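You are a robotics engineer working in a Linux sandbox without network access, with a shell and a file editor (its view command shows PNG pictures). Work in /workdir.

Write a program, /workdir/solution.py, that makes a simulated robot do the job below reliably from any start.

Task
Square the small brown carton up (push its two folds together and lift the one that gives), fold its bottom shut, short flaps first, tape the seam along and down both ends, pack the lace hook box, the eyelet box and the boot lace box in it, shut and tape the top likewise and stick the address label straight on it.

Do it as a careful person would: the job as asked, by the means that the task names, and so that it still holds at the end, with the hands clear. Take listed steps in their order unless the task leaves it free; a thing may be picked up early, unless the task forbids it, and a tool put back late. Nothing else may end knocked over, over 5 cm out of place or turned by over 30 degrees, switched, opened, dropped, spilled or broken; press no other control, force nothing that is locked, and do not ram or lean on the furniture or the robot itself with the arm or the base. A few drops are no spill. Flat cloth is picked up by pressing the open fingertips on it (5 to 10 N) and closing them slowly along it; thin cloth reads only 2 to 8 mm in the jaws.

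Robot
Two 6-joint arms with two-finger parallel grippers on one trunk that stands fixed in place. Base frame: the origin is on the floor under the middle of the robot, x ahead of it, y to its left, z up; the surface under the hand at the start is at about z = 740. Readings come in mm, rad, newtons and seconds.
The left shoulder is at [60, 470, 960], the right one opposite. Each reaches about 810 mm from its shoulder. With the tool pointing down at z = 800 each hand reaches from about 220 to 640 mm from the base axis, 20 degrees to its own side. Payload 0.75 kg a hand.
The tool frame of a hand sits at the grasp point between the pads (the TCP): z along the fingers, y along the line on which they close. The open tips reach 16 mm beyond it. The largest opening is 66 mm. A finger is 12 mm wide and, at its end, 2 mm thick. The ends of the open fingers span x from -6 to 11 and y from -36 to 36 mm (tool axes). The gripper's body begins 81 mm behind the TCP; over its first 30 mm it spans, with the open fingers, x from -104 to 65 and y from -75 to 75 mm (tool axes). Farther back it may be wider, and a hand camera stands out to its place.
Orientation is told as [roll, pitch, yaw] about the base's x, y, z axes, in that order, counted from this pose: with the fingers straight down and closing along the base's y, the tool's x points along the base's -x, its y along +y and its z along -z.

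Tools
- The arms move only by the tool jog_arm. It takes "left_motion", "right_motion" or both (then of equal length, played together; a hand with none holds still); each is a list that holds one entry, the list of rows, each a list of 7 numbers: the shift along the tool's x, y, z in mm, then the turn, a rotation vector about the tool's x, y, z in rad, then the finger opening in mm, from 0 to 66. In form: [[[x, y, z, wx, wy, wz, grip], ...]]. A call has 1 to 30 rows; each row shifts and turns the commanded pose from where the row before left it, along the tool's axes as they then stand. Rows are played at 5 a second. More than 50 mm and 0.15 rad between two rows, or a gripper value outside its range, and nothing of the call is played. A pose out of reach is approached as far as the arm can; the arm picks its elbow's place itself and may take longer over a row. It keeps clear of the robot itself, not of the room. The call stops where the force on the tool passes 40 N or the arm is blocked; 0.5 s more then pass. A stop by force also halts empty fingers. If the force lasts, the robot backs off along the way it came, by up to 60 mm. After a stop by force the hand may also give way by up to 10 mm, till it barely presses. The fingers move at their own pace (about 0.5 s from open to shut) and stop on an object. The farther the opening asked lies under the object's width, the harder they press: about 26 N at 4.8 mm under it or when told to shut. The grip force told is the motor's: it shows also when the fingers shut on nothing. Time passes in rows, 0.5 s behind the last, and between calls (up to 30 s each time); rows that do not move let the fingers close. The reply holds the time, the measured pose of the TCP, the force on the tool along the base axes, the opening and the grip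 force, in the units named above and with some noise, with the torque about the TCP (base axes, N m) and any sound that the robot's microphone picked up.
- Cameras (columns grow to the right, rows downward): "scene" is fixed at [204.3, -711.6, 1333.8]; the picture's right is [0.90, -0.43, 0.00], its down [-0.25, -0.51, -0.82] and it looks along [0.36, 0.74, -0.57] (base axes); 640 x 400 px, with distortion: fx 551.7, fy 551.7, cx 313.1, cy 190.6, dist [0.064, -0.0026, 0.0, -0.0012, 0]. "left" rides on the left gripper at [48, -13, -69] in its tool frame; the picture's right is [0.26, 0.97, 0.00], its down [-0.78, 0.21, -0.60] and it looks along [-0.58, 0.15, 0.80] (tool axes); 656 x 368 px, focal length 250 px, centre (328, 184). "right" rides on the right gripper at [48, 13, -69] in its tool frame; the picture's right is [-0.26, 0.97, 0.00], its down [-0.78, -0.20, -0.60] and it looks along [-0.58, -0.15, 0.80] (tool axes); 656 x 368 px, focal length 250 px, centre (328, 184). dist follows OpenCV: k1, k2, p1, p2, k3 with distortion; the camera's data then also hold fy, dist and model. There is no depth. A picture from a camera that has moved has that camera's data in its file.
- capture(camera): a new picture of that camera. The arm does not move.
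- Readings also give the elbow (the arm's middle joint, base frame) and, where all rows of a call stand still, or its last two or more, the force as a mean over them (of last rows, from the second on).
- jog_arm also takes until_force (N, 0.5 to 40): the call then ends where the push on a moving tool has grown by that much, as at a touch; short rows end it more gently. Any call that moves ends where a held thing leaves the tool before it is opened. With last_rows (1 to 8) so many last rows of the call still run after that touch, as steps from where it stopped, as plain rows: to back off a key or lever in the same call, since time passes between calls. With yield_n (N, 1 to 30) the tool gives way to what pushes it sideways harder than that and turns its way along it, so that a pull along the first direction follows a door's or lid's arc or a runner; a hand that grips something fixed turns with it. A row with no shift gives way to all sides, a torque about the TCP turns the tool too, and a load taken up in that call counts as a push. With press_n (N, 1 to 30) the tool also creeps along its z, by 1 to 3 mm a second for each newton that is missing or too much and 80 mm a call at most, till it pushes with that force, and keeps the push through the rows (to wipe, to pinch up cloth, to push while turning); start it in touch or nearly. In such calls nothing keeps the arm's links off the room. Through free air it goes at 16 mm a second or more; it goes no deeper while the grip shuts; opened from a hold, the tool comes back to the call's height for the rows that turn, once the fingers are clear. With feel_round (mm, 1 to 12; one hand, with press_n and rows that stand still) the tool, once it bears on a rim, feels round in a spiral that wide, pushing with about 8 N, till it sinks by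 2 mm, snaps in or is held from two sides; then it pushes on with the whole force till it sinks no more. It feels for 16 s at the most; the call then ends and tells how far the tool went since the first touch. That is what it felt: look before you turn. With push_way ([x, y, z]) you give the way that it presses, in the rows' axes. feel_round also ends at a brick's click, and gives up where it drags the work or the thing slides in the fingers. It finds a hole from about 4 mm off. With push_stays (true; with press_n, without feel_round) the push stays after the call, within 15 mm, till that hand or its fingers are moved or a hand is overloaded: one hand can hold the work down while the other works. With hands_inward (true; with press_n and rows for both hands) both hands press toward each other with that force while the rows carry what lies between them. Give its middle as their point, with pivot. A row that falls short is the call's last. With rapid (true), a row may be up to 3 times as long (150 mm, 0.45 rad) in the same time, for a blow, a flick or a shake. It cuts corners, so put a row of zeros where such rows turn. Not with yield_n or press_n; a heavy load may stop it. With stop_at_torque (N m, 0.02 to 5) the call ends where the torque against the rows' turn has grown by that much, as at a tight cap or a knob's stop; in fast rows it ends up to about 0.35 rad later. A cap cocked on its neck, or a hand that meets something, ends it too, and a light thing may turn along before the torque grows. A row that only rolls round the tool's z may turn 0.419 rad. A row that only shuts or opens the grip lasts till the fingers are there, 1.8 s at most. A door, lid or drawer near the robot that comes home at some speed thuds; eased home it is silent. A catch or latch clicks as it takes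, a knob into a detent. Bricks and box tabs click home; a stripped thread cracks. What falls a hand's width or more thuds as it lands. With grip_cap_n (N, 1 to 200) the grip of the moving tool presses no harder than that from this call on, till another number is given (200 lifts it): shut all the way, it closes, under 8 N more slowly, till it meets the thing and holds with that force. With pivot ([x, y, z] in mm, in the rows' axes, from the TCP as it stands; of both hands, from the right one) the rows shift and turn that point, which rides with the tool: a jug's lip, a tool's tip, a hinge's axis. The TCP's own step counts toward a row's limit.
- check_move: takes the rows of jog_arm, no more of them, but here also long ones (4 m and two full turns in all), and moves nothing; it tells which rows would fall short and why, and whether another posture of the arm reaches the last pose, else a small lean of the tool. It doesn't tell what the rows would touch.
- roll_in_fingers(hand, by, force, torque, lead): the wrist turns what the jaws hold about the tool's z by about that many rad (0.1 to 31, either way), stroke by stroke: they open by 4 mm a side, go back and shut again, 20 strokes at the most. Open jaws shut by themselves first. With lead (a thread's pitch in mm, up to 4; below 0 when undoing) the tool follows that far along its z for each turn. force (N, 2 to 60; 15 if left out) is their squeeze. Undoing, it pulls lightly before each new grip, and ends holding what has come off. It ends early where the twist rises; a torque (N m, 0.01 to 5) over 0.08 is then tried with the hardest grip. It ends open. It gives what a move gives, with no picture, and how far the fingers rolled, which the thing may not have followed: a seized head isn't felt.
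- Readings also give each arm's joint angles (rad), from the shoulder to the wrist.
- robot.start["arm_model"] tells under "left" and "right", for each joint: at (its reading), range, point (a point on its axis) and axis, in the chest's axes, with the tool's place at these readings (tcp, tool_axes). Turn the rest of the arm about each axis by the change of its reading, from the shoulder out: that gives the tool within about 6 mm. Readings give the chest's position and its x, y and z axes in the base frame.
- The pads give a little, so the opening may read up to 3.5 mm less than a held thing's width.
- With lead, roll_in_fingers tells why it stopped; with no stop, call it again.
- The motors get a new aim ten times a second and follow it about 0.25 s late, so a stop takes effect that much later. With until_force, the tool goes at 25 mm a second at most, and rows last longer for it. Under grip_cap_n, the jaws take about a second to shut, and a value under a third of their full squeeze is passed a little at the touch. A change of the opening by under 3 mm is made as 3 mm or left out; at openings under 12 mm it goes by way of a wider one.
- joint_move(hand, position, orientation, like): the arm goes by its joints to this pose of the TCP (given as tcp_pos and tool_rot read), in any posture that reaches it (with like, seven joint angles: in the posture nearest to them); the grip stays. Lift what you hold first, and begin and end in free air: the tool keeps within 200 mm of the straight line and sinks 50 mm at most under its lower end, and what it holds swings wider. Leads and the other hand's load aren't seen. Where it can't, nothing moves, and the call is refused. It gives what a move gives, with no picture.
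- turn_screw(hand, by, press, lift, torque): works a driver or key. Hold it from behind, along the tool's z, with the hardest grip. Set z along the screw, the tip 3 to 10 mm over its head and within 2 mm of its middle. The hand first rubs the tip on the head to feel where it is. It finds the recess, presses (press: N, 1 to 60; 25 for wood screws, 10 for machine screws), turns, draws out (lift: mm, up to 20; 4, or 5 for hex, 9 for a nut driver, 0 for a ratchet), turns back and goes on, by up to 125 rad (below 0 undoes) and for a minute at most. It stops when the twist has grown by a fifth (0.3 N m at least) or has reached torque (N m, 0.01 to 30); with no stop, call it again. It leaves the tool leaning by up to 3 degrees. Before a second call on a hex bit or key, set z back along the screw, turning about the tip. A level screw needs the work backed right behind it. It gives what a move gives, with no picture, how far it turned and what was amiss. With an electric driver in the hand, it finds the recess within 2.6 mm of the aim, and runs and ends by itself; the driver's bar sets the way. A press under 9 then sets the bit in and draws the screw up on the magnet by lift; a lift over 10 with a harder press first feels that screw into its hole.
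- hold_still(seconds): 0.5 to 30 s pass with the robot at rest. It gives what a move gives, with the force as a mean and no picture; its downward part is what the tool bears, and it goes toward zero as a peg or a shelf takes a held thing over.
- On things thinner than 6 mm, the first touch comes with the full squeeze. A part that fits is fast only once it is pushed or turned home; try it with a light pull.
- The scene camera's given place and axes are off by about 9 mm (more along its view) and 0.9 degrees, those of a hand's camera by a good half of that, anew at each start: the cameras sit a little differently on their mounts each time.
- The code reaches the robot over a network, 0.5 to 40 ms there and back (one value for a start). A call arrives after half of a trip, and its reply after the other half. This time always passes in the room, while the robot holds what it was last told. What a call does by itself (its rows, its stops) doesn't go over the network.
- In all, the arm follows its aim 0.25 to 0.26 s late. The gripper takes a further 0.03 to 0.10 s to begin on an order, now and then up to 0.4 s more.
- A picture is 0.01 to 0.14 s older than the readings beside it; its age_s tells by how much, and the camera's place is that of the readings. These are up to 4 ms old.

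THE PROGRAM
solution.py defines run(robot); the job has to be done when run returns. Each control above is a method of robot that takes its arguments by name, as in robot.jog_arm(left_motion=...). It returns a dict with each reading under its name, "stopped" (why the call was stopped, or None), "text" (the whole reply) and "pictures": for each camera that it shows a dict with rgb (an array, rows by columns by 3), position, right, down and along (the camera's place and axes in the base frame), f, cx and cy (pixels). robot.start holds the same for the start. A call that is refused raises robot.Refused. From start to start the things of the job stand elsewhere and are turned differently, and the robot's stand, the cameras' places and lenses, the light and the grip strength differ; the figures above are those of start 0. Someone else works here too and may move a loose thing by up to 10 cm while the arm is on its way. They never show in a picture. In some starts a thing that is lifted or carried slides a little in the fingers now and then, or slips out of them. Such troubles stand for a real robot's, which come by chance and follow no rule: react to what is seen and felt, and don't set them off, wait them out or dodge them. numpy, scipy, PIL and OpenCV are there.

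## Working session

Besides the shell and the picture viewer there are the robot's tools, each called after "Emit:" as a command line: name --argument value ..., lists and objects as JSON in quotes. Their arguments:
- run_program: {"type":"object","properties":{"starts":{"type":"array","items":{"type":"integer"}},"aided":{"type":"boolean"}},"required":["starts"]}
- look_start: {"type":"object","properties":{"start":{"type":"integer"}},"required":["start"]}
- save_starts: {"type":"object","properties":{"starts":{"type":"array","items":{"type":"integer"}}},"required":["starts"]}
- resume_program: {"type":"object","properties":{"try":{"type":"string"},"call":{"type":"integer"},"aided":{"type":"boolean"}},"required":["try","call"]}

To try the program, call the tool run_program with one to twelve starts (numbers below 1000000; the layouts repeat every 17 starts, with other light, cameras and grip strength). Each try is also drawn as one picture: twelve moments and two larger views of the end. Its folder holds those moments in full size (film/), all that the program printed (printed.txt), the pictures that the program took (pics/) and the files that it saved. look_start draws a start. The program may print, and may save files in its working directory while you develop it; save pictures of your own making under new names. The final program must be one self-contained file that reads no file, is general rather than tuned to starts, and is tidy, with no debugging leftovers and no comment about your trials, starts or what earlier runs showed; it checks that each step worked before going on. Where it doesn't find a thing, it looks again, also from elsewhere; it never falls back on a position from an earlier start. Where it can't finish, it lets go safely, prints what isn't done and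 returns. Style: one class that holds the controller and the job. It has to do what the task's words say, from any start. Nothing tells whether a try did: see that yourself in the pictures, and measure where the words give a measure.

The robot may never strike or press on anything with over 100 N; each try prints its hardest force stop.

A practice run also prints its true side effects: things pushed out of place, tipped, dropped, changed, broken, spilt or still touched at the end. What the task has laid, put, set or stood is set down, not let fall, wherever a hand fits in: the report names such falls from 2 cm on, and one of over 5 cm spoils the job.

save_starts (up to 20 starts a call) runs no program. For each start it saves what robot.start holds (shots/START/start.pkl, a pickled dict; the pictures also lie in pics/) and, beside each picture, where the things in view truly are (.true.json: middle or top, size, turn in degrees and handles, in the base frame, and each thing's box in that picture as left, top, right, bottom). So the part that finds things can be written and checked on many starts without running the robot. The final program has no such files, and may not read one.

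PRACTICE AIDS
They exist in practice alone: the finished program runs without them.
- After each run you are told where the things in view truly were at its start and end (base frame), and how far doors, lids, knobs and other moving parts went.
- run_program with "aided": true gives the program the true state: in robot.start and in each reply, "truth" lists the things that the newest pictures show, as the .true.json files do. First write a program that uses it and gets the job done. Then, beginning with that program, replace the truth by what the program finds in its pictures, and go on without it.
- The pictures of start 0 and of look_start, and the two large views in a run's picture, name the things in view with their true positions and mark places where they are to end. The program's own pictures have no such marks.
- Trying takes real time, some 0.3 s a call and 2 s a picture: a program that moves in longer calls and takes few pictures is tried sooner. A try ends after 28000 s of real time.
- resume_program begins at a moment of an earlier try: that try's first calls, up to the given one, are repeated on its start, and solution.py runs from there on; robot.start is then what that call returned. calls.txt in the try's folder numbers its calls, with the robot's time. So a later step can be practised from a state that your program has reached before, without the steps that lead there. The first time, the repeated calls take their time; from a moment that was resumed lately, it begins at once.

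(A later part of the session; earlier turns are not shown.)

```bash
cd /workdir && cat src/10_head.py src/20_motion.py
```

```text
"""Square up, shut, tape, fill and label the small brown carton.

Lengths are in mm and forces in N. Joint angles are in rad, all other angles in degrees. A pose is a tuple
(position, axes) or (position, axes, force that the tool is to exert), in the base frame.
"""
from contextlib import contextmanager, suppress
from functools import partial
from itertools import product
from types import SimpleNamespace as Record

import cv2
import numpy as np
from scipy.ndimage import map_coordinates
from scipy.optimize import least_squares
from scipy.spatial.transform import Rotation

X, Y, Z = np.eye(3)
UPRIGHT = np.c_[X, Z, -Y]
TABLE = 740.0

# The arms: shoulder, upper arm, forearm and hand, with six joints each.
SIDE = {'left': -1, 'right': 1}
UPPER_ARM, ELBOW_OFFSET, FOREARM, HAND = np.hypot(300, 60), np.arctan2(60, 300), 300.0, 200.0
JOINT_LOW = np.array([-3.054, -1.815, 0.035, -3.054, -1.8326, -3.054])
JOINT_HIGH = np.array([3.054, 1.2217, 3.1067, 3.054, 2.199, 3.054])
JOINT_STEP = np.array([0.08, 0.08, 0.08, 0.13, 0.13, 0.14])
STIFFNESS = np.array([280, 240, 350, 55, 120, 14.0])  # N m per rad
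FRICTION = np.array([3.3, 9, 8, 4.4, 5, 3.4]) / 1000  # rad by which a moving joint trails
SAG = np.array([0, 2.8, 1.4, 8, 2.5, 0]) / 1000  # rad per N m of the arm's own weight
DOWN = np.diag([-1.0, 1, -1])
FINGERTIP = np.array([3, 0, 17.0])

# Spheres (x, y, z, radius) in tool axes that cover a finger and the rest of the hand.
FINGER_SPHERES = np.array([[3, 2, 12, 6], [2, 4, 0, 9], [1, 6, -15, 13], [0, 6, -32, 19], [0, 6, -52, 25]], float)
HAND_SPHERES = np.array([[0, y, -85, 21] for y in (-58, -30, 0, 30, 58)] + [
    [54, 12, -82, 16], [54, -12, -82, 16], [32, 0, -98, 19], [-55, 0, -118, 25], [-92, 8, -119, 29],
    [-92, -8, -119, 29], [-10, 0, -120, 35], [-10, 0, -157, 35]], float)

# Places (middle, half size) that the arms keep out of: table, own base and mast, leaflet and wall.
ROOM = [((400, 0, TABLE - 200), (900, 1500, 200)), ((-40, 0, 650), (200, 900, 192)), ((-200, 0, 1200), (220, 200, 600)),
        ((820, -190, 900), (200, 230, 200)), ((920, 0, 1000), (200, 1500, 600))]

# Colours as (log red/green, log blue/green), counted from those of the green mat.
COLOURS = {'mat': [(0, 0)], 'card': [(0.42, -0.175)], 'white': [(0.21, 0.16)], 'red': [(1.15, 0.03)],
           'amber': [(0.54, -0.45), (0.66, -0.75)], 'yellow': [(0.44, -1.15), (0.42, -0.75)], 'green': [(-0.32, -0.36)],
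           'blue': [(-0.12, 0.58)], 'cloth': [(0.85, -0.3)]}

# The carton's half length, half width and half height between its creases, its flaps and its card.
LONG, SHORT, HIGH, FLAP, CARD = 100.0, 70.0, 50.5, 70.0, 3.5
GOODS = {'lace hook box': ('blue', (80, 50, 35)), 'eyelet box': ('yellow', (70, 50, 32)),
         'boot lace box': ('green', (115, 44, 30))}
# Where the carton is best worked on (x, y, yaw), and how far it may be placed off that.
FOLDING_SPOT, BOTTOM_SPOT, TOP_SPOT, TURNED_YAW = (350, -185, 92), (369, -180, 35), (364, -180, 53), 25
SHIFTS = sorted((np.hypot(x, y) / 12 + abs(yaw) / 4, (x, y, yaw))
                for x, y, yaw in product(range(-120, 121, 10), range(-120, 121, 10), (0, 4, -4, 8, -8)))
RIGHTMOST_SPOT, BOARD_SHIFT = (370, -200, 43), 38
BOARD, LABEL, FEEDER = (140, 250, 9), (114, 76, 0.4), (118, 120, 75)

# Where the goods go in the carton (see by_carton), their lean on the way in, and the grasp's dip and offset.
STOWAGE = {'lace hook box': Record(along=-32, across=17, depth=94.5, lean=10, grasp=(66, 20)),
           'eyelet box': Record(along=33, across=19, depth=94.5, lean=-10, grasp=(66, 18)),
           'boot lace box': Record(along=0, across=0, depth=60.5, lean=0, grasp=(76, 22))}
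PASSING_GRASPS = [(heading, dip, beyond, depth) for dip, beyond, depth in ((70, 0, 2), (55, 0, 2), (45, -15, 4), (36, -22, 6))
                  for heading in (0, 180)]
LABEL_GRASPS = list(product((40, 30, 48, 0, 15), (20, 28), (90, -90)))

# How each hand folds a flap: which one, how far aside, and choices for its dip (at first, at last) and its roll.
SHORT_PUSHERS = {'right': (3, 0, [(35, 42), (50, 55)], (180, 0)), 'left': (1, 0, [(35, 42)], (0, 180))}
LONG_PUSHERS = {'right': (0, 10, [(45, 55), (58, 66)], (180, 0)), 'left': (2, 28, [(38, 36)], (0,))}

# Where the left hand holds the shut flaps (see holding): astride the seam, and beside it.
ON_SEAM, BY_SEAM = (-30, -2, 0, -25), (0, 55, 0, 0)

# How a short flap is creased: the opening, and the leading fingertip's place inside and above the flap's crease.
CREASING = [(12, -34, 53), (21, 4, 56), (36, 26, 49), (51, 42, 35), (66, 52, 17), (66, 53, -31)]

# Ways to set the hands at the lying carton, in order of liking.
STOPS = [*product((0, 15, -15, 30, -30), (46, 50, 54), (90, -90)), (45, 46, -90), (-45, 46, 90)]
ROLLS = [(90,), (-90,)]
CLAMP_ROLLS = 0, -12, -24, 30, 55
RAISINGS = [(heading, dip, early) for heading, dip in product((0, 20, -20, 35), (12, 20, 27)) for early in (0.3, 0.8)]

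# The tape gun in its own axes: x from handle to nose, z along the axle of the roll.
GUN_ROLL, GUN_ROLLER, GUN_GRIP = np.array([33.5, 7, 0]), np.array([141.5, -50.5, 0]), np.array([-77, -17.5, -3])
GUN_WEIGHT, GUN_DROOP = 4.9, 7.1
GUN_PUSH, GUN_TWIST = 8, 7  # a firm push of the roller on a wall, and how far that twists the gun in the fingers
FAR_STARTS = (78, -45), (75, -45), (72, -45), (69, -36)  # the gun's pitch, and the roller's height from the top
NEAR_PITCHES = 38, 40, 41.5
PRESSINGS = [(0.45, 0), (0.6, 0), (0.75, 0), (0.9, 0), (1.05, 0), (1.2, 0), (1.1, 13), (1.1, -13), (1.1, -30), (1.1, 30),
             (1.5, 0), (1.5, 13), (1.5, -13)]  # how firmly the roller is pressed on, and how far aside of its aim
WALL = LONG + CARD + 12  # from the carton's middle to the roller's axle, with the roller on an end wall


# ---------------------------------------------------------------------------------------------------- geometry

def unit(v):
    return np.asarray(v, float) / np.linalg.norm(v)


def level(azimuth):
    """The level direction at this angle from x."""
    return np.array([np.cos(np.radians(azimuth)), np.sin(np.radians(azimuth)), 0])


def bearing(v):
    return np.degrees(np.arctan2(v[1], v[0]))


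def wrap(angle, period=360):
    return (angle + period / 2) % period - period / 2


def blend(a, b, angle):
    """The direction a, turned by the angle toward b."""
    return a * np.cos(np.radians(angle)) + b * np.sin(np.radians(angle))


def spin(axis, rad):
    """Rotations about base axis 0, 1 or 2, for one angle or an array of them."""
    i, j = (axis + 1) % 3, (axis + 2) % 3
    m = np.zeros(np.shape(rad) + (3, 3))
    m[..., axis, axis] = 1
    m[..., i, i] = m[..., j, j] = np.cos(rad)
    m[..., j, i], m[..., i, j] = np.sin(rad), -np.sin(rad)
    return m


def turn(vector):
    """The rotation with this rotation vector."""
    return Rotation.from_rotvec(np.radians(vector)).as_matrix()


def yawed(angle):
    return spin(2, np.radians(angle))


def rotvec(axes):
    return Rotation.from_matrix(axes).as_rotvec()


def frame(z, x):
    """Tool axes with this z, and with x as near to the given direction as can be."""
    y = unit(np.cross(z, x))
    return np.c_[np.cross(y, unit(z)), y, unit(z)]


def pointing(azimuth, dip, roll=0):
    """Tool axes that point this way and this far under level; at roll 0 the hand's camera is underneath."""
    return yawed(azimuth) @ spin(1, np.radians(dip - 90)) @ DOWN @ yawed(roll)


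def tip_at(point, axes, tip=FINGERTIP):
    """The pose that puts a point of the tool at a point of the room."""
    return point - axes @ tip, axes


def shifted(pose, by):
    return (pose[0] + by, *pose[1:])


def relative(place, pose):
    """A pose, told in the axes of a place."""
    return place[1].T @ (pose[0] - place[0]), place[1].T @ pose[1]


def absolute(place, pose):
    """A pose that is told in the axes of a place, told in the base frame."""
    return place[0] + place[1] @ pose[0], place[1] @ pose[1]


def between(a, b, step=25, twist=7):
    """Poses on the straight way from a to b, without a."""
    w = rotvec(b[1] @ a[1].T)
    n = int(max(np.linalg.norm(b[0] - a[0]) / step, np.degrees(np.linalg.norm(w)) / twist)) + 1
    return divide(a, b, n)


def divide(a, b, n):
    t = np.arange(1, n + 1)[:, None] / n
    return list(zip(a[0] + (b[0] - a[0]) * t, Rotation.from_rotvec(rotvec(b[1] @ a[1].T) * t).as_matrix() @ a[1]))


# -------------------------------------------------------------------------------------------------- kinematics

def other(hand):
    return 'left' if hand == 'right' else 'right'


def shoulder(hand):
    return np.array([60, -470.0 * SIDE[hand], 960])


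def chain(hand, q):
    """Where the links are at joint angles q (one set or many)."""
    s, q = SIDE[hand], np.asarray(q).T
    waist = spin(2, s * q[0])
    fore = waist @ spin(1, q[1] + q[2])
    rolled = fore @ spin(2, s * q[3])
    axes = rolled @ spin(1, q[4]) @ spin(2, s * q[5])
    elbow = shoulder(hand) + UPPER_ARM * (waist @ spin(1, q[1] + ELBOW_OFFSET))[..., 2]
    wrist = elbow + FOREARM * fore[..., 2]
    hinges = [s * waist[..., 2], waist[..., 1], waist[..., 1], s * fore[..., 2], rolled[..., 1], s * axes[..., 2]]
    return Record(tcp=wrist + HAND * axes[..., 2], axes=axes, elbow=elbow, wrist=wrist, hinges=np.array(hinges))


def forward(hand, q):
    links = chain(hand, q)
    return links.tcp, links.axes


def jacobian(hand, q, point=None):
    """How each joint shifts a point that rides on the tool, and turns the tool."""
    links = chain(hand, q)
    pivots = np.array([shoulder(hand)] * 2 + [links.elbow] + [links.wrist] * 3)
    return np.c_[np.cross(links.hinges, (links.tcp if point is None else point) - pivots), links.hinges].T


def inverse(hand, poses, bend):
    """Joint angles along the poses, with the wrist bent to this side (1 or -1); NaN where they are too far."""
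    s, axes = SIDE[hand], np.array([pose[1] for pose in poses])
    d = np.array([pose[0] for pose in poses]) - HAND * axes[..., 2] - shoulder(hand)
    cosine = ((d ** 2).sum(1) - UPPER_ARM ** 2 - FOREARM ** 2) / (2 * UPPER_ARM * FOREARM)
    elbow = np.arccos(np.where(np.abs(cosine) <= 1, cosine, np.nan))
    waist = np.arctan2(d[:, 1], d[:, 0])
    upper = (np.arctan2(np.hypot(d[:, 0], d[:, 1]), d[:, 2])
             - np.arctan2(FOREARM * np.sin(elbow), UPPER_ARM + FOREARM * np.cos(elbow)))
    m = (spin(2, waist) @ spin(1, upper + elbow)).transpose(0, 2, 1) @ axes
    first = np.unwrap(np.arctan2(bend * m[:, 1, 2], bend * m[:, 0, 2]))
    last = np.unwrap(np.arctan2(bend * m[:, 2, 1], -bend * m[:, 2, 0]))
    return np.c_[s * waist, upper - ELBOW_OFFSET, elbow + ELBOW_OFFSET, s * first,
                 bend * np.arccos(np.clip(m[:, 2, 2], -1, 1)), s * last]


def joint_line(a, b):
    """Small joint steps from a to b."""
    return np.linspace(a, b, int(np.abs((b - a) / JOINT_STEP).max()) + 2)[1:]


def give(hand, q, sense, loads):
    """How far beyond q to aim the soft joints, for friction in this sense, weight, and loads (point, force)."""
    links = chain(hand, q)

    def torque(point, force):
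        return jacobian(hand, q, point)[:3].T @ force / 1000

    weight = torque(links.wrist + links.axes @ [-15, 0, 90], 9 * Z)
    weight[:3] += torque((links.elbow + links.wrist) / 2, 9 * Z)[:3]
    weight[:2] += torque((links.elbow + shoulder(hand)) / 2, 8 * Z)[:2]
    friction = FRICTION + [0, 0.0013 * abs(weight[1]), 0, 0, 0, 0]
    load = sum(torque(links.tcp + links.axes @ point, force) for point, force in loads)
    return sense * friction + weight * SAG + load / STIFFNESS


# ------------------------------------------------------------------------- shapes: lists of convex sets of points

CORNERS = np.array(list(product((0, 1), repeat=3)), float)


def brick(low, high):
    return low + CORNERS * np.subtract(high, low)


def block(size, shift=0):
    """A box that stands on the origin, or this far along x from it."""
    return brick((shift - size[0] / 2, -size[1] / 2, 0), (shift + size[0] / 2, size[1] / 2, size[2]))


def drum(middle, radius, low, high):
    return np.array([middle + radius * level(a) + Z * z for a in range(0, 360, 15) for z in (low, high)])


def placed(parts, origin, axes):
    return [origin + part @ axes.T for part in parts]


def dots(parts):
    """Points spread over the edges and faces of the parts."""
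    points = np.vstack([(part[:, None] * t + part * (1 - t)).reshape(-1, 3) for part in parts for t in (0.25, 0.5)])
    return points[np.unique(np.round(points / 12) @ [1e6, 1e3, 1], return_index=True)[1]]


def gaps(points, boxes):
    """The distance from each point to the nearest box (middles, half sizes, axes); below 0 inside one."""
    middles, halves, axes = boxes
    beyond = np.abs(points[..., None, :, :] @ axes - middles[:, None] @ axes) - halves[:, None]
    return (np.linalg.norm(np.maximum(beyond, 0), axis=-1) + np.minimum(beyond.max(-1), 0)).min(-2)


def tube(skew, upper, lower):
    """The carton about its middle, long sides along x; flaps are listed from the -y side, anticlockwise."""
    corners = [X * LONG * a + level(skew) * SHORT * b for a, b in ((-1, -1), (1, -1), (1, 1), (-1, 1), (-1, -1))]
    parts = []
    for i, (a, b) in enumerate(zip(corners, corners[1:])):
        along, high = unit(b - a), HIGH - CARD * (i % 2)
        out = np.cross(along, Z)
        parts.append(a - Z * high + CORNERS @ [b - a, out * CARD, Z * 2 * high])
        for up, angle in ((Z, min(upper[i], 90)), (-Z, lower[i])):
            edges = [b - a - 3 * along, blend(up, -out, angle) * FLAP, blend(out, up, angle) * CARD]
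            parts.append(a + 1.5 * along + up * high + CORNERS @ edges)
    return parts


def lying_carton(at):
    """at: x, y and yaw of the wall on the table, and the angle to which the carton is open."""
    angle = np.clip(at[3], 0, 135)
    middle = np.r_[at[:2], TABLE + CARD] + blend(level(at[2]), Z, angle) * SHORT
    return placed(tube(angle, [0] * 4, [0] * 4), middle, yawed(at[2]) @ UPRIGHT)


def upturned_carton(at):
    """at: x, y, yaw, the angle of the corners, and the angles of the four flaps on top; it stands on the others."""
    return placed(tube(at[3], at[4:8], [0] * 4), np.r_[at[:2], TABLE + FLAP + HIGH], yawed(at[2]))


def upright_carton(at):
    return placed(tube(at[3], at[4:8], [90] * 4), np.r_[at[:2], TABLE + CARD + HIGH - 1], yawed(at[2]))


def resting(parts):
    """The shape of a rigid thing that stands level; at: x, y, yaw, z."""
    return lambda at: placed(parts, np.r_[at[:2], at[3]], yawed(at[2]))


GUN_GRASP = GUN_GRIP, pointing(0, 35 - GUN_DROOP)
GUN_BODY = [brick((-153.5, -27.5, -16), (-26, -10, 14)), drum(GUN_ROLL, 52.5, -24, 24),
            brick((-40, -63, -29), (153, 0, 27))]


class Slipped(RuntimeError):
    """What the fingers held has left them."""


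class CartonPacker:
    """The controller of both arms, the cameras, and the job."""

    def __init__(self, robot):
        self.robot, self.reply, self.heard = robot, robot.start, ''
        self.random = np.random.default_rng(0)
        self.things, self.mat_colour, self.nominal = {}, {}, {}
< truncated lines 340-405 >
...nd = self.order(hand, q)
        arm.command, arm.adrift = forward(hand, command), False
        try:
            self.call('joint_move', hand=hand, position=arm.command[0].tolist(), like=np.insert(command, 2, 0).tolist(),
                      orientation=Rotation.from_matrix(arm.command[1] @ DOWN).as_euler('xyz').tolist())
        except self.robot.Refused:
            return self.resync(hand)
        self.heed([hand])

    def heed(self, hands):
        """Break off if the last move of these hands did not run to its end."""
        stopped, text = self.reply['stopped'], self.reply['text']
        if stopped or 'out of reach' in text:
            for hand in SIDE if 'measured one' in text else hands:
                self.resync(hand)
            cause = stopped or 'out of reach'
            raise (Slipped if 'left the tool' in cause else RuntimeError)(f'the move was stopped ({cause})')

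    def follow(self, paths, pushes=None):
        """Play equally long joint paths, with the force that each tool is to exert at each step."""
        rows = {hand: [] for hand in paths}
        for i in range(len(next(iter(paths.values())))):
            ends = {}
            for hand, path in paths.items():
                if pushes:
                    self.arm[hand].push = pushes[hand][i]
                ends[hand] = forward(hand, self.order(hand, path[i]))
            count = max(len(between(self.arm[hand].command, end, 48, 8.3)) for hand, end in ends.items())
            for hand, end in ends.items():
                arm = self.arm[hand]
                for p, axes in divide(arm.command, end, count):
                    back = arm.command[1].T
                    rows[hand].append(np.r_[back @ (p - arm.command[0]), rotvec(back @ axes), arm.grip].tolist())
                    arm.command = p, axes
        for first in range(0, len(rows[hand]), 30):
            self.call('jog_arm', **{hand + '_motion': [rows[hand][first:first + 30]] for hand in rows})
            self.heed(rows)

    def play(self, **poses):
        """Pass through equally long lists of poses."""
        paths = {}
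        for hand, way in poses.items():
            now = self.arm[hand].goal
            paths[hand] = path = inverse(hand, way, np.sign(now[4]))
            if not (self.reserve(hand, path).min() > 0 and np.abs(np.diff([now, *path], axis=0)).max() < 0.9):
                raise RuntimeError(f'the {hand} arm cannot reach its place')
        self.follow(paths, {hand: [pose[2] if len(pose) > 2 else np.zeros(3) for pose in way]
                            for hand, way in poses.items()})

    def move(self, step=25, rows=1, **targets):
        """Go straight to the poses, by at most this step a row, and change the push evenly on the way."""
        count = max(rows, *(len(between(self.aim(hand), pose, step)) for hand, pose in targets.items()))
        ways = {}
        for hand, pose in targets.items():
            pushes = np.linspace(self.arm[hand].push, pose[2] if len(pose) > 2 else np.zeros(3), count + 1)[1:]
            ways[hand] = [(*at, push) for at, push in zip(divide(self.aim(hand), pose, count), pushes)]
        self.play(**ways)

    def nudge(self, hand, by, step=25):
        self.move(step, **{hand: shifted(self.aim(hand), by)})

    def settle(self, *hands, within=1.5):
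        """In free air: trim the command till the joints are at their goal."""
        for _ in range(3):
            errors = {hand: self.arm[hand].goal - self.joints(hand) for hand in hands}
            off = [hand for hand in hands if np.linalg.norm(self.miss(hand)) > within or np.abs(errors[hand]).max() > 0.012]
            if not off:
                return
            for hand in off:
                arm, error = self.arm[hand], errors[hand]
                large = np.abs(error) > within / 1000
                arm.bias = np.clip(arm.bias + 0.8 * error * large, -0.05, 0.05)
                arm.sense = np.where(large, arm.sense + 0.7 * (np.sign(error) - arm.sense), arm.sense)
            self.follow({hand: [self.arm[hand].goal] for hand in off})

    def set_down(self, hand, rest, above=20):
        """From this far above a pose, lower the hand till its load stands, or a little below the pose."""
        self.move(15, **{hand: shifted(rest, above * Z)})
        self.settle(hand)
        for height in range(above - 8, -6, -4):
            self.move(4, **{hand: shifted(rest, height * Z)})
            if self.miss(hand)[2] > 5:
                return self.move(4, **{hand: shifted(rest, (height + 3) * Z)})

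    def fingers(self, hand, opening):
        """Open or shut the fingers, and give the width at which they end."""
        self.arm[hand].grip = float(opening)
        with suppress(Slipped):
            self.follow({hand: [self.arm[hand].goal] * 7})
        return self.width(hand)

    def wait(self, seconds):
        return self.call('hold_still', seconds=seconds)

    # ------------------------------------------------------------------------------------------------ planning

    def spheres(self, hand, path, opening):
        """Middles and radii of spheres that cover the arm (the first ten), its hand and its load along a path."""
        links = chain(hand, path)
        finger = FINGER_SPHERES + [0, opening / 2, 0, 0]
        local = np.vstack([finger, finger * [1, -1, 1, 1], HAND_SPHERES, self.arm[hand].spheres])
        upper = [shoulder(hand) + (links.elbow - shoulder(hand)) * t for t in (0, 0.33, 0.66, 1)]
        fore = [links.elbow + (links.wrist - links.elbow) * t for t in (0.2, 0.4, 0.55, 0.7, 0.85, 1)]
        carried = links.tcp[:, None] + local[:, :3] @ links.axes.transpose(0, 2, 1)
        return np.concatenate([np.stack(upper + fore, 1), carried], 1), np.r_[62, [42] * 3, [35] * 6, local[:, 3]]

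    def obstacles(self, ignore=()):
        """Upright boxes (middles, half sizes, axes) round the room's fixtures and the parts of all known things."""
        boxes = [(middle, half, np.eye(3)) for middle, half in ROOM['table' in ignore:]]
        for name, thing in self.things.items():
            if name not in ignore:
                axes = yawed(thing.at[2])
                for part in (thing.bulk or thing.shape)(thing.at):
                    low, high = (part @ axes).min(0), (part @ axes).max(0)
                    boxes.append((axes @ (low + high) / 2, (high - low) / 2, axes))
        arms = {hand: self.spheres(hand, arm.goal[None], arm.grip) for hand, arm in self.arm.items()
                if hand not in ignore}
        return Record(boxes=[np.array(column) for column in zip(*boxes)], arms=arms)

    def reserve(self, hand, path):
        """At each step of a path, by how much the joint that is nearest to a limit could still turn."""
        readings = path - self.arm[hand].offset
        return np.minimum(readings - JOINT_LOW, JOINT_HIGH - readings).min(1)

    def room(self, hand, path, obstacles, opening=None):
        """The clearance at each step of a joint path; nearness to a joint's limit counts as want of room."""
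        points, radii = self.spheres(hand, path, self.arm[hand].grip if opening is None else opening)
        rooms = [(gaps(points[:, 2:], obstacles.boxes) - radii[2:]).min(1)]

        def apart(a, a_radii, b, b_radii):
            return (np.linalg.norm(a[:, :, None] - b[:, None], axis=3) - a_radii[:, None] - b_radii).min((1, 2))

        rooms += [apart(points, radii, *arm) for name, arm in obstacles.arms.items() if name != hand]
        rooms.append(apart(points[:, 10:], radii[10:], points[:, :7], radii[:7]))
        rooms.append(300 * self.reserve(hand, path) - 8)
        stretch = np.linalg.norm(points[:, 9] - shoulder(hand), axis=1)
        rooms += [stretch - 125, 2 * (602 - stretch)]
        return np.nan_to_num(np.min(rooms, 0), nan=-1000)

    def leeway(self, parts, *ignore, fixtures=True):
        """How far the parts keep from all things but those named, the room's fixtures and the table's edge."""
        points, boxes = dots(parts), self.obstacles((*ignore, *SIDE)).boxes
        room = gaps(points, [column[1 if fixtures else len(ROOM):] for column in boxes]).min()
        return min(room, points[:, 0].min() - 185) if fixtures else room

    @contextmanager
    def supposing(self, name, at):
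        """Plan as if a thing were at another place."""
        thing = self.things[name]
        before, thing.at = thing.at, at
        try:
            yield
        finally:
            thing.at = before

    def choose(self, hand, options, ignore=(), opening=None, enough=12):
        """Of (choice, poses) in order of liking, the first that has room all along, else the roomiest.

        Gives the choice, the joint angles for its first pose, and its least room.
        """
        obstacles, best = self.obstacles(ignore), Record(room=-np.inf, choice=None)
        for choice, poses in options:
            way = poses[:1] + [pose for a, b in zip(poses, poses[1:]) for pose in between(a, b)]
            paths = [inverse(hand, way, bend) for bend in (1, -1)]
            for path in sorted(paths, key=lambda path: np.abs(path[:, [3, 5]]).max(0).sum()):
                if self.reserve(hand, path).min() > 0:
                    room = min(self.room(hand, path, obstacles, opening).min(), 200 * np.abs(path[:, 4]).min() - 25)
                    if room > best.room + 2:
                        best = Record(choice=choice, start=path[0], end=path[-1], room=room)
                    if best.room >= enough:
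                        return best
        return best

    def least_room(self):
        """The spheres and boxes are ample, so a step that has failed may cut into them more each time."""
        return -3 - 7 * self.retries

    def prepare(self, hand, options, ignore=(), opening=None, enough=12):
        """Choose among the options and go to the first pose of the chosen one."""
        best = self.choose(hand, options, ignore, opening, enough)
        if best.room < self.least_room():
            raise RuntimeError(f'there is no room for the {hand} hand')
        self.travel(hand, best.start, opening)
        return best.choice

    def route(self, hand, goal, opening, first=0, margin=18):
        """A joint path to the goal that keeps clear of everything: straight, or by way of random detours."""
        start, obstacles = self.arm[hand].goal, self.obstacles()
        ends = self.room(hand, np.array([start, goal]), obstacles, opening)
        found, least_cost = None, np.inf
        for attempt in range(first, 900):
            if found is not None and (attempt == 1 or attempt > 80):
                break
            vias = self.detour(hand, start, goal, attempt)
            path = np.vstack([joint_line(a, b) for a, b in zip([start] + vias, vias + [goal])])
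            cost = len(path) + 2 * (np.abs(path[:, 4]) < 0.25).sum()
            if cost >= least_cost or (first and not vias):
                continue
            steps = np.arange(len(path))
            need = np.minimum(margin - attempt / 70, np.minimum(ends[0] + steps, ends[1] + steps[::-1]) - 1)
            if (self.room(hand, path, obstacles, opening) >= need).all():
                found, least_cost = path, cost
        if found is None:
            raise RuntimeError(f'there is no free way for the {hand} arm')
        return found

    def detour(self, hand, start, goal, attempt):
        """Via points for a route: none at first, then above its ends and off its middle, ever farther."""
        if attempt == 0:
            return []
        scale, vias = min(1.0, 0.3 + attempt / 200), []
        for q in (start, goal):
            lift = (Z + self.random.normal(0, 0.4, 3)) * self.random.uniform(0, 220) * scale
            via = inverse(hand, [shifted(forward(hand, q), lift)], np.sign(q[4]))[0]
            if abs(via[4]) < 0.3 or np.abs(via - q)[3:].max() > 0.7:
                via[3:] = q[3:]
            vias.append(via)
        middle = (vias[0] + vias[1]) / 2 + scale * self.random.normal([0, -0.3, 0, 0, 0, 0], [0.3, 0.4, 0.4, 1, 1, 1])
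        return [via for via in (vias[0], middle, vias[1]) if self.random.random() < 0.6 and np.isfinite(via).all()]

    def travel(self, hand, goal, opening=None):
        """Go to these joint angles round all that is in the way, and set the fingers meanwhile."""
        arm = self.arm[hand]
        for attempt in range(4):
            path = self.route(hand, goal, max(arm.grip, opening or 0), attempt)
            arm.bias, arm.push = np.zeros(6), np.zeros(3)
            try:
                if arm.adrift and abs(path[0, 4]) > 0.2 and self.room(hand, arm.goal[None], self.obstacles())[0] > 15:
                    self.anchor(hand, path[0])
                arm.grip = arm.grip if opening is None else float(opening)
                self.sweep(hand, np.vstack([path, goal]))
            except RuntimeError as trouble:
                if 'out of reach' not in str(trouble):
                    raise
            if np.abs(self.joints(hand) - goal).max() < 0.2 and not (attempt == 0 and arm.adrift):
                return
            self.resync(hand)
        raise RuntimeError(f'the {hand} arm did not get to its place')

    def sweep(self, hand, path):
        """Follow a joint path; where the wrist is nearly straight, rows are ambiguous, so go by the joints there."""
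        bends = np.abs(np.r_[self.arm[hand].goal[4], path[:, 4]] - self.arm[hand].offset[4])
        straight = np.minimum(bends[1:], bends[:-1]) < 0.25
        for part in np.split(np.arange(len(path)), np.flatnonzero(np.diff(straight)) + 1):
            if straight[part[0]]:
                for i in part[(bends[part + 1] > 0.12) | (part == part[-1])][::-4][::-1]:
                    self.anchor(hand, path[i])
            else:
                self.follow({hand: path[part]})

    def withdraw(self, hand, distance=110):
        """Draw the hand away from what it is at, by the roomiest straight way."""
        pose, obstacles, bend = self.aim(hand), self.obstacles(), np.sign(self.arm[hand].goal[4])
        ways = [divide(pose, shifted(pose, distance * unit(up * Z - back * pose[1][:, 2])), 6)
                for up, back in ((1, 0), (1, 1), (0, 1))]
        rooms = [np.minimum(self.room(hand, inverse(hand, way, bend), obstacles), 20).sum() for way in ways]
        self.play(**{hand: ways[np.argmax(rooms)]})

    def park(self, hand):
        """Take a hand out of the way, high up on its own side and out of the scene camera's line of sight."""
        spots = np.array([[waist, lean, elbow, 0, 1.2, 0] for waist in (0, -0.4, -0.8)
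                          for lean, elbow in ((-0.45, 1.9), (-1.0, 2.4))])
        sight = np.linspace(self.nominal['scene'][0], (400, -150, 820), 20)
        off_sight = np.linalg.norm(self.spheres(hand, spots, 66)[0][:, 3:, None] - sight, axis=3).min((1, 2))
        merit = np.minimum(off_sight, 170) + 10 * np.minimum(self.room(hand, spots, self.obstacles()), 30)
        self.travel(hand, spots[merit.argmax()])
```

```bash
cd /workdir && sed -n 1,85p src/20_motion.py
```

```text
class Slipped(RuntimeError):
    """What the fingers held has left them."""


class CartonPacker:
    """The controller of both arms, the cameras, and the job."""

    def __init__(self, robot):
        self.robot, self.reply, self.heard = robot, robot.start, ''
        self.random = np.random.default_rng(0)
        self.things, self.mat_colour, self.nominal = {}, {}, {}
        self.retries, self.gun_home, self.aside, self.caught, self.torn = 0, None, 0, False, False
        self.label_hold, self.label_laid = None, False
        self.mount = {camera: np.zeros(6) for camera in ('scene', *SIDE)}
        self.arm = {hand: Record(offset=np.zeros(6), grip=66.0, tip=FINGERTIP, held=None, loads=[],
                                 spheres=np.zeros((0, 4))) for hand in SIDE}
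        for hand in SIDE:
            self.resync(hand)

    # ------------------------------------------------------------------------------------------------ readings

    def call(self, control, **arguments):
        self.reply = getattr(self.robot, control)(**arguments)
        self.heard += ' '.join(line for line in self.reply['text'].split('\n') if 'heard' in line)
        return self.reply

    def read_pose(self, hand):
        axes = Rotation.from_euler('xyz', self.reply[hand + '_tool_rot']).as_matrix() @ DOWN
        return np.array(self.reply[hand + '_tcp_pos']), axes

    def read_joints(self, hand, pose=None):
        """The joint readings, sharpened by the tool's pose, which is told more finely."""
        q = np.delete(self.reply[hand + '_joint angles'], 2)
        (p, axes), (read_p, read_axes) = forward(hand, q), pose or self.read_pose(hand)
        weight = 1 / np.repeat([0.15, 0.0005], 3)
        error = np.r_[read_p - p, rotvec(read_axes @ axes.T)] * weight
        system = np.vstack([jacobian(hand, q) * weight[:, None], np.eye(6) / 0.002])
        return q + np.linalg.lstsq(system, np.r_[error, np.zeros(6)], rcond=None)[0]

    def joints(self, hand):
        return self.read_joints(hand) + self.arm[hand].offset

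    def pose(self, hand):
        """Where the tool truly is."""
        return forward(hand, self.joints(hand))

    def aim(self, hand):
        """Where the tool is meant to be."""
        return forward(hand, self.arm[hand].goal)

    def miss(self, hand):
        """The way from where the fingertips are meant to be to where they are."""
        (p, axes), (aim, aim_axes) = self.pose(hand), self.aim(hand)
        return p - aim + (axes - aim_axes) @ self.arm[hand].tip

    def width(self, hand):
        return self.reply[hand + '_width']

    # -------------------------------------------------------------------------------------------------- motion

    def resync(self, hand):
        """Go on from where the arm is, as the robot does after a stop."""
        arm = self.arm[hand]
        arm.command, arm.goal, arm.adrift = self.read_pose(hand), self.joints(hand), True
        arm.sense, arm.bias, arm.push = np.zeros(6), np.zeros(6), np.zeros(3)

    def order(self, hand, q):
        """Take q as the arm's goal, and give the joint angles to command for it."""
        arm = self.arm[hand]
        arm.sense, arm.goal = np.clip(arm.sense + (q - arm.goal) / 0.004, -1, 1), q
        return q - arm.offset + arm.bias + give(hand, q, arm.sense, [(arm.tip, arm.push)] + arm.loads)

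    def anchor(self, hand, q):
        """Go to q by an absolute move, after which the commanded pose is known exactly."""
        arm = self.arm[hand]
        arm.bias = np.zeros(6)
        command = self.order(hand, q)
        arm.command, arm.adrift = forward(hand, command), False
        try:
            self.call('joint_move', hand=hand, position=arm.command[0].tolist(), like=np.insert(command, 2, 0).tolist(),
                      orientation=Rotation.from_matrix(arm.command[1] @ DOWN).as_euler('xyz').tolist())
        except self.robot.Refused:
            return self.resync(hand)
```

```bash
cd /workdir && cat src/50_square.py src/80_job.py
```

```text
    # ----------------------------------------------------------------------------------- squaring and standing up

    def push_board(self):
        """Push the board a little to the left if it takes up the place where both hands can work on the carton."""
        needed = upturned_carton(np.r_[RIGHTMOST_SPOT, 90, np.zeros(4)])
        if self.leeway(needed, *(set(self.things) - {'board'}), fixtures=False) > 0:
            return

        def way(dip):
            place = self.place_of('board')
            return [absolute(place, tip_at(np.array([0, along - BOARD[1] / 2, up]), pointing(90, dip)))
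                    for along, up in ((-18, 110), (-18, 0), (BOARD_SHIFT - 4, 2), (BOARD_SHIFT - 20, 6))]

        ways = ((dip, way(dip)[:2]) for dip in (68, 76))
        _, before, end, clear = way(self.prepare('right', ways, ['table', 'carton'], 66))
        self.move(12, right=shifted(before, 12 * Z))
        self.settle('right')
        self.move(4, right=(*before, -6 * Z))
        self.move(4, right=(*shifted(end, (self.miss('right')[2] - 2) * Z), 6 * unit(end[0] - before[0])))
        self.move(8, right=clear)
        self.nudge('right', 110 * Z)
        by = self.place_of('board')[1][:2, 1] * BOARD_SHIFT
        for name in ('board', *GOODS):
            self.things[name].at[:2] += by

    def by_lying(self, along, up):
        """A point by the lying carton: from the middle of its lower wall toward its right fold, and over the table."""
        at = self.things['carton'].at
        return np.r_[at[:2], TABLE + up] + along * level(at[2])

    def lower_finger(self, along, up, axes, out):
        """The pose that has the end of the lower finger, this far off the tool's axis, at a point by the carton."""
        return tip_at(self.by_lying(along, up), axes, FINGERTIP - Y * out * np.sign(axes[2, 1]))

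    def stop_way(self, heading, dip, roll):
        """How the shut left fingers come to stand on the table, with their upper edge against the left fold."""
        axes = pointing(self.things['carton'].at[2] + heading, dip, roll)
        return [self.lower_finger(along, up, axes, 2.5) for along, up in ((-140, 95), (-114, 12), (-104, 0))]

    def hook(self, roll, angle, out=0, dx=0, dz=0):
        """The pose of the right fingertip at the right fold, or this far out from it, with the carton thus open."""
        along, up, _ = blend(X, Y, angle) * (2 * SHORT + 1 + out)
        axes = pointing(self.things['carton'].at[2] + 180, 65, roll)
        return self.lower_finger(LONG + along + dx, CARD + up + dz, axes, 20)

    def leaning(self, roll, angle):
        """The same, bearing down on the fold, so that the carton does not slide while it is leant over."""
        return (*self.hook(roll, angle, np.interp(angle, (108, 134), (-8, -1))), -np.interp(angle, (100, 125), (7, 0)) * Z)

    def hook_way(self, roll):
        first = self.things['carton'].at[3]
        return [self.hook(roll, first, 15, 0, 85), self.hook(roll, first, 11)] + [
            self.hook(roll, angle) for angle in np.linspace(first, 133, 6)]

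    def squaring_room(self, enough):
        """The least room that hands and carton would have in squaring it and standing it up, where it lies."""
        at, ignore = self.things['carton'].at, ('carton', 'table', *SIDE)
        room = self.leeway(lying_carton(np.r_[at[:3], 133]), 'carton', fixtures=False)
        for hand, way, choices, opening in (('right', self.hook_way, ROLLS, 40), ('left', self.stop_way, STOPS, 0),
                                            ('right', self.raising_way, RAISINGS, 52)):
            if room >= enough:
                options = ((choice, way(*choice)) for choice in choices)
                room = min(room, self.choose(hand, options, ignore, opening, enough).room)
        return room

    def roomy_place(self):
        """The nearest place for the flat carton that leaves good room to work, or else as much as there is."""
        here = self.things['carton'].at
        places = [np.array([*place, here[3]], float)
                  for place in product(range(340, 480, 15), range(-240, -50, 15), range(-111, -68, 7))]
        places.sort(key=lambda at: np.linalg.norm((at - here) * [1, 1, 3, 0]))
        for enough, at in product((16, 10, 5, 0), places):
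            with self.supposing('carton', at):
                if self.leeway(lying_carton(at), 'carton') > enough and self.squaring_room(enough) >= enough:
                    return at
        raise RuntimeError('there is no room to square the carton')

    def slide_flat(self):
        """Press both right fingertips on the flat carton and slide it to where there is room to work on it."""
        carton, goal = self.things['carton'], self.roomy_place()

        def way(heading, dip):
            pose = tip_at(np.array([SHORT, 0, 3 * CARD]), pointing(heading, dip))
            start, end = (absolute((np.r_[at[:2], TABLE], yawed(at[2])), pose) for at in (carton.at, goal))
            return [shifted(start, 170 * Z), start, end, shifted(end, 140 * Z)]

        _, start, end, above = self.reach_for('right', 'carton', way, list(product((90, 135), (86, 80))), 66, ['table'])
        self.move(15, right=shifted(start, 12 * Z))
        self.move(4, 3, right=(*start, -14 * Z))
        self.move(8, right=(*end, 5 * unit(end[0] - start[0]) - 14 * Z))
        self.move(4, 3, right=end)
        carton.at = goal
        self.move(8, right=above)
        self.inspect('carton', 'right')

    def break_open(self, roll, height):
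        """Push the flat carton's folds together and lift the right one, which gives only if met at its crease."""
        carton, along, stop = self.things['carton'], level(self.things['carton'].at[2]), self.aim('left')
        self.move(4, 2, right=(*self.hook(roll, 0, 10, 0, -CARD), -8 * Z))
        table, rise = self.miss('right')[2], height - 1

        def squeeze(angle, force, up):
            self.move(5, 4, left=(*stop, force * along - 6 * Z),
                      right=(*self.hook(roll, angle, 0, 0, table + up), -force * along))
            return (self.miss('right') - self.miss('left')) @ along

        for _ in range(4):
            self.move(3, right=self.hook(roll, 0, 9, 0, table + rise - CARD))
            spare = squeeze(0, 6, rise - CARD)
            error = rise + self.miss('right')[2] - height
            if abs(error) < 0.7:
                break
            rise -= 0.8 * error
        carton.at[:2] += np.clip(spare + 1, -8, 8) * along[:2]
        for angle, force, up in ((0, 22, rise - CARD), (17, 22, 0), (35, 10, 0)):
            spare = squeeze(angle, force, up)
            if spare < -10:
                self.move(5, right=self.hook(roll, angle, 0, 0, 25), left=shifted(stop, 15 * Z))
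                return False
        if spare > 7:
            self.move(5, right=(*self.hook(roll, 2, 0, 0, table), -10 * along), left=(*stop, 10 * along))
            self.move(5, right=self.hook(roll, 2, 10, 0, table), left=shifted(stop, -5 * along))
        return spare <= 7

    def square_up(self):
        """Open the flat carton, and lean it over the other way till its creases let it stand square."""
        carton, heights = self.things['carton'], [9.3, 8.5, 10, 9.3, 11, 7.5, 9.3]
        carton.spread, carton.least = (12, 12, 5, 20), (-np.inf, -np.inf, -np.inf, 2)
        while carton.at[3] < 84:
            if not heights:
                raise RuntimeError('the carton does not open square')
            for enough in (8, 6, 3, 0):
                if carton.at[3] < 60 and self.squaring_room(enough) < enough:
                    self.slide_flat()
            self.reach_for('left', 'carton', self.stop_way, STOPS, 0, ['table'])
            roll, = self.prepare('right', ((choice, self.hook_way(*choice)) for choice in ROLLS), ('carton', 'table'), 40)
            if self.refresh('carton', [self.snap('right'), self.snap('left')], 'right') < 15:
                self.open_carton(roll, heights.pop(0))
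            self.inspect('carton', 'right')

    def open_carton(self, roll, height):
        carton = self.things['carton']
        axes, angle = self.aim('left')[1], carton.at[3]
        self.move(left=self.lower_finger(-114, 12, axes, 2.5), right=self.hook(roll, angle, 11, 0, 8))
        self.settle(*SIDE)
        self.move(4, left=(*self.lower_finger(-112, 0, axes, 2.5), -5 * Z))
        self.move(4, left=self.lower_finger(-104, self.miss('left')[2] - 1, axes, 2.5))
        if angle > 8 or self.break_open(roll, height):
            self.move(5, left=self.aim('left'), right=self.hook(roll, angle if angle > 8 else 35, 0, -8))
            self.play(right=[self.hook(roll, a, 0, -7) for a in np.linspace(max(angle, 35), 82, 13)])
            if np.linalg.norm(self.miss('right')) > 18:
                self.play(right=[self.hook(roll, a, 0, -3) for a in range(77, 30, -5)])
                raise RuntimeError('the opening carton is caught on something')
            self.move(3, 4, right=self.leaning(roll, 81))
            carton.at[3] = 90
            self.nudge('left', 15 * unit(Z - axes[:, 2]))
            self.withdraw('left', 190)
            self.play(right=[self.leaning(roll, a) for a in np.linspace(82, 134, 13)])
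            self.wait(30)
            self.play(right=[self.hook(roll, a, 0, -9, np.interp(a, (70, 100, 130), (12, 0, -6)))
                             for a in range(125, 69, -5)])
            self.nudge('right', 40 * Z)
        else:
            self.withdraw('left')
        self.withdraw('right', 70)
        self.park('left')

    @staticmethod
    def pinch(crease, yaw, pitch, heading=0, aside=0, back=38):
        """The pose of the fingers on a long flap; it rises by this pitch from its crease, toward the carton's right."""
        axes = yawed(yaw - 90) @ spin(1, np.radians(pitch))
        return tip_at(crease + axes @ [-back, aside, 0], axes @ pointing(heading, 0, -90), 3 * X)

    @staticmethod
    def right_crease(spot, rim):
        return np.r_[spot[:2], rim] + (SHORT + CARD / 2) * level(spot[2] - 90)

    def free_spot(self, spot, shape, needs=lambda at: []):
        """The place near this one where the standing carton has room, and a way for each (hand, opening, ways)."""
        best, found = -np.inf, None
        for cost, shift in SHIFTS:
            at = np.r_[np.add(spot, shift), 90, np.zeros(4)]
            if 10 - cost > best:
                room = min(10, self.leeway(shape(at), 'carton') - 5)
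                for hand, opening, ways in needs(at) if room - cost > best else []:
                    if room - cost > best:
                        room = min(room, self.choose(hand, ways, ('carton', *SIDE), opening, room).room)
                if room > self.least_room() and room - cost > best:
                    best, found = room - cost, at
        if found is None:
            raise RuntimeError('there is no free place for the carton')
        return found

    def raising_way(self, heading, dip, early, spot=FOLDING_SPOT):
        """How the right hand takes the lying carton by its upper bottom flap and stands it on its top flaps."""
        yaw = self.things['carton'].at[2] + 180
        crease = self.by_lying(0, 2 * SHORT + 1.5 * CARD) + HIGH * level(yaw + 90)
        end = self.right_crease(spot, TABLE + FLAP + 2 * HIGH)
        rise = 40 * level(yaw - 90) * (1 - early) + early * (end - crease) * [1, 1, 0] + 90 * Z
        swing = [self.pinch(crease + rise * [t, t, np.sin(min(1, 1.6 * t) * np.pi / 2)], yaw, dip + (90 - dip) * t, heading)
                 for t in np.linspace(0, 1, 12)]
        before = shifted(swing[0], 62 * level(yaw + 90) - 3 * Z)
        rest = self.pinch(end, spot[2], 90, heading)
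        return [shifted(before, 30 * Z), before, *swing, shifted(rest, 50 * Z), rest]

    def carry_by_flap(self, way):
        """Shut the fingers on a flap at the way's first pose, carry the carton along it and let go."""
        self.move(12, right=way[0])
        self.settle('right')
        if not 1 < self.fingers('right', 0) < 7:
            self.fingers('right', 44)
            self.nudge('right', -65 * way[0][1][:, 2], 12)
            raise RuntimeError('the fingers missed the flap')
        self.play(right=[pose for a, b in zip(way, way[1:-1]) for pose in between(a, b, 15, 4.5)])
        self.set_down('right', way[-1], 28)
        self.fingers('right', 36)

    def stand_up(self):
        """Stand the squared carton on its top flaps."""
        carton, spot = self.things['carton'], self.free_spot(FOLDING_SPOT, upturned_carton)
        way = self.reach_for('right', 'carton', self.raising_way, [(*choice, spot) for choice in RAISINGS], 52)
        self.move(right=way[1])
        self.carry_by_flap(way[2:])
        spot[3] = carton.at[3]
        self.stands(upturned_carton, spot, TABLE + FLAP + 2 * HIGH)
        self.nudge('right', -80 * self.aim('right')[1][:, 2])
        self.inspect('carton', 'right', 'left')

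    def stands(self, shape, at, rim):
        """Note that the carton now stands with open flaps, whose long creases are at this height."""
        self.add('carton', shape, at, ('card',), ('amber',), (12, 12, 6, 5, 15, 15, 15, 15), range(-30, 150, 10)).rim = rim

    def working_ways(self, at):
        """The tightest ways that the hands take at the carton if it stands here: in taping it and clamping it."""
        with self.supposing('carton', at):
            flap, aside, (dips,), (roll,) = LONG_PUSHERS['left']
            holding = self.pushing(flap, 100, dips, roll, aside), self.holding(*ON_SEAM), self.holding(*BY_SEAM)
            needs = [('right', 22, [(None, self.far_way(*FAR_STARTS[2]) + self.near_way(NEAR_PITCHES[-1]))]),
                     ('left', 66, [(None, [pose[:2] for pose in holding])])]
            if self.things['carton'].shape is upturned_carton:
                needs += self.turning_ways(np.r_[at[:2], TURNED_YAW], 0.15)
            return needs

    def shift_carton(self, spot):
        """Lift the empty carton by a long flap and stand it on the free place nearest to the spot."""
        carton = self.things['carton']
        spot = self.free_spot(spot, carton.shape, self.working_ways)

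        def way(heading):
            pitch = 90 - carton.at[4]
            start = self.pinch(self.right_crease(carton.at, carton.rim), carton.at[2], pitch, heading)
            end = self.pinch(self.right_crease(spot, carton.rim), spot[2], pitch, heading)
            return [shifted(start, -85 * start[1][:, 2]), start, shifted(start, 28 * Z), shifted(end, 28 * Z), end]

        self.carry_by_flap(self.reach_for('right', 'carton', way, [(0,), (15,), (-15,)], 36)[1:])
        carton.at[:3] = spot[:3]
        self.nudge('right', -80 * self.aim('right')[1][:, 2])
        self.inspect('carton', 'right', 'left')

    # -------------------------------------------------------------------------------------------------- the job

    def steps(self):
        return [('finding the things', self.survey),
                ('making room', self.push_board),
                ('squaring the carton up', self.square_up),
                ('standing the carton on its top flaps', self.stand_up),
                ('folding the short bottom flaps', self.start_short_flaps),
                ('creasing the short bottom flaps', self.crease_short_flaps),
                ('placing the carton for taping', partial(self.shift_carton, BOTTOM_SPOT)),
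                ('shutting and taping the bottom', self.shut_and_tape),
                ('turning the carton over', self.turn_over),
                ('placing the carton for packing', partial(self.shift_carton, TOP_SPOT)),
                *((f'packing the {name}', partial(self.pack, name)) for name in GOODS),
                ('folding the short top flaps', self.crease_short_flaps),
                ('shutting and taping the top', self.shut_and_tape),
                ('sticking the label on', self.stick_label)]

    def let_go(self, hand):
        """Put back what the hand holds, or else open it where it is, and take it out of the way."""
        arm = self.arm[hand]
        if arm.held and self.width(hand) < 12:
            self.put_down(hand)
        if not arm.held and self.width(hand) > 1:
            self.fingers(hand, min(66, self.width(hand) + 12))
        with suppress(RuntimeError):
            self.withdraw(hand)
        if arm.held:
            name, thing = arm.held
            self.return_gun() if name == 'tape gun' else self.lay_down(hand, thing.at)
        self.park(hand)

    def recover(self):
        """After a step has failed: free both hands, and see how the carton now stands."""
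        for hand in ('right', 'left') * 2:
            with suppress(Exception):
                self.let_go(hand)
        if 'carton' in self.things:
            with suppress(Exception):
                self.inspect('carton', 'right', 'left')

    def attempt(self, title, step):
        for self.retries in range(4):
            try:
                step()
                return True
            except Exception as trouble:
                print(f'Trouble in {title}: {trouble}.')
                self.recover()
        return False

    def work(self):
        steps = self.steps()
        while steps and self.attempt(*steps[0]):
            steps.pop(0)
        print('Not done: ' + '; '.join(title for title, _ in steps) + '.' if steps else 'The carton is packed and labelled.')
```

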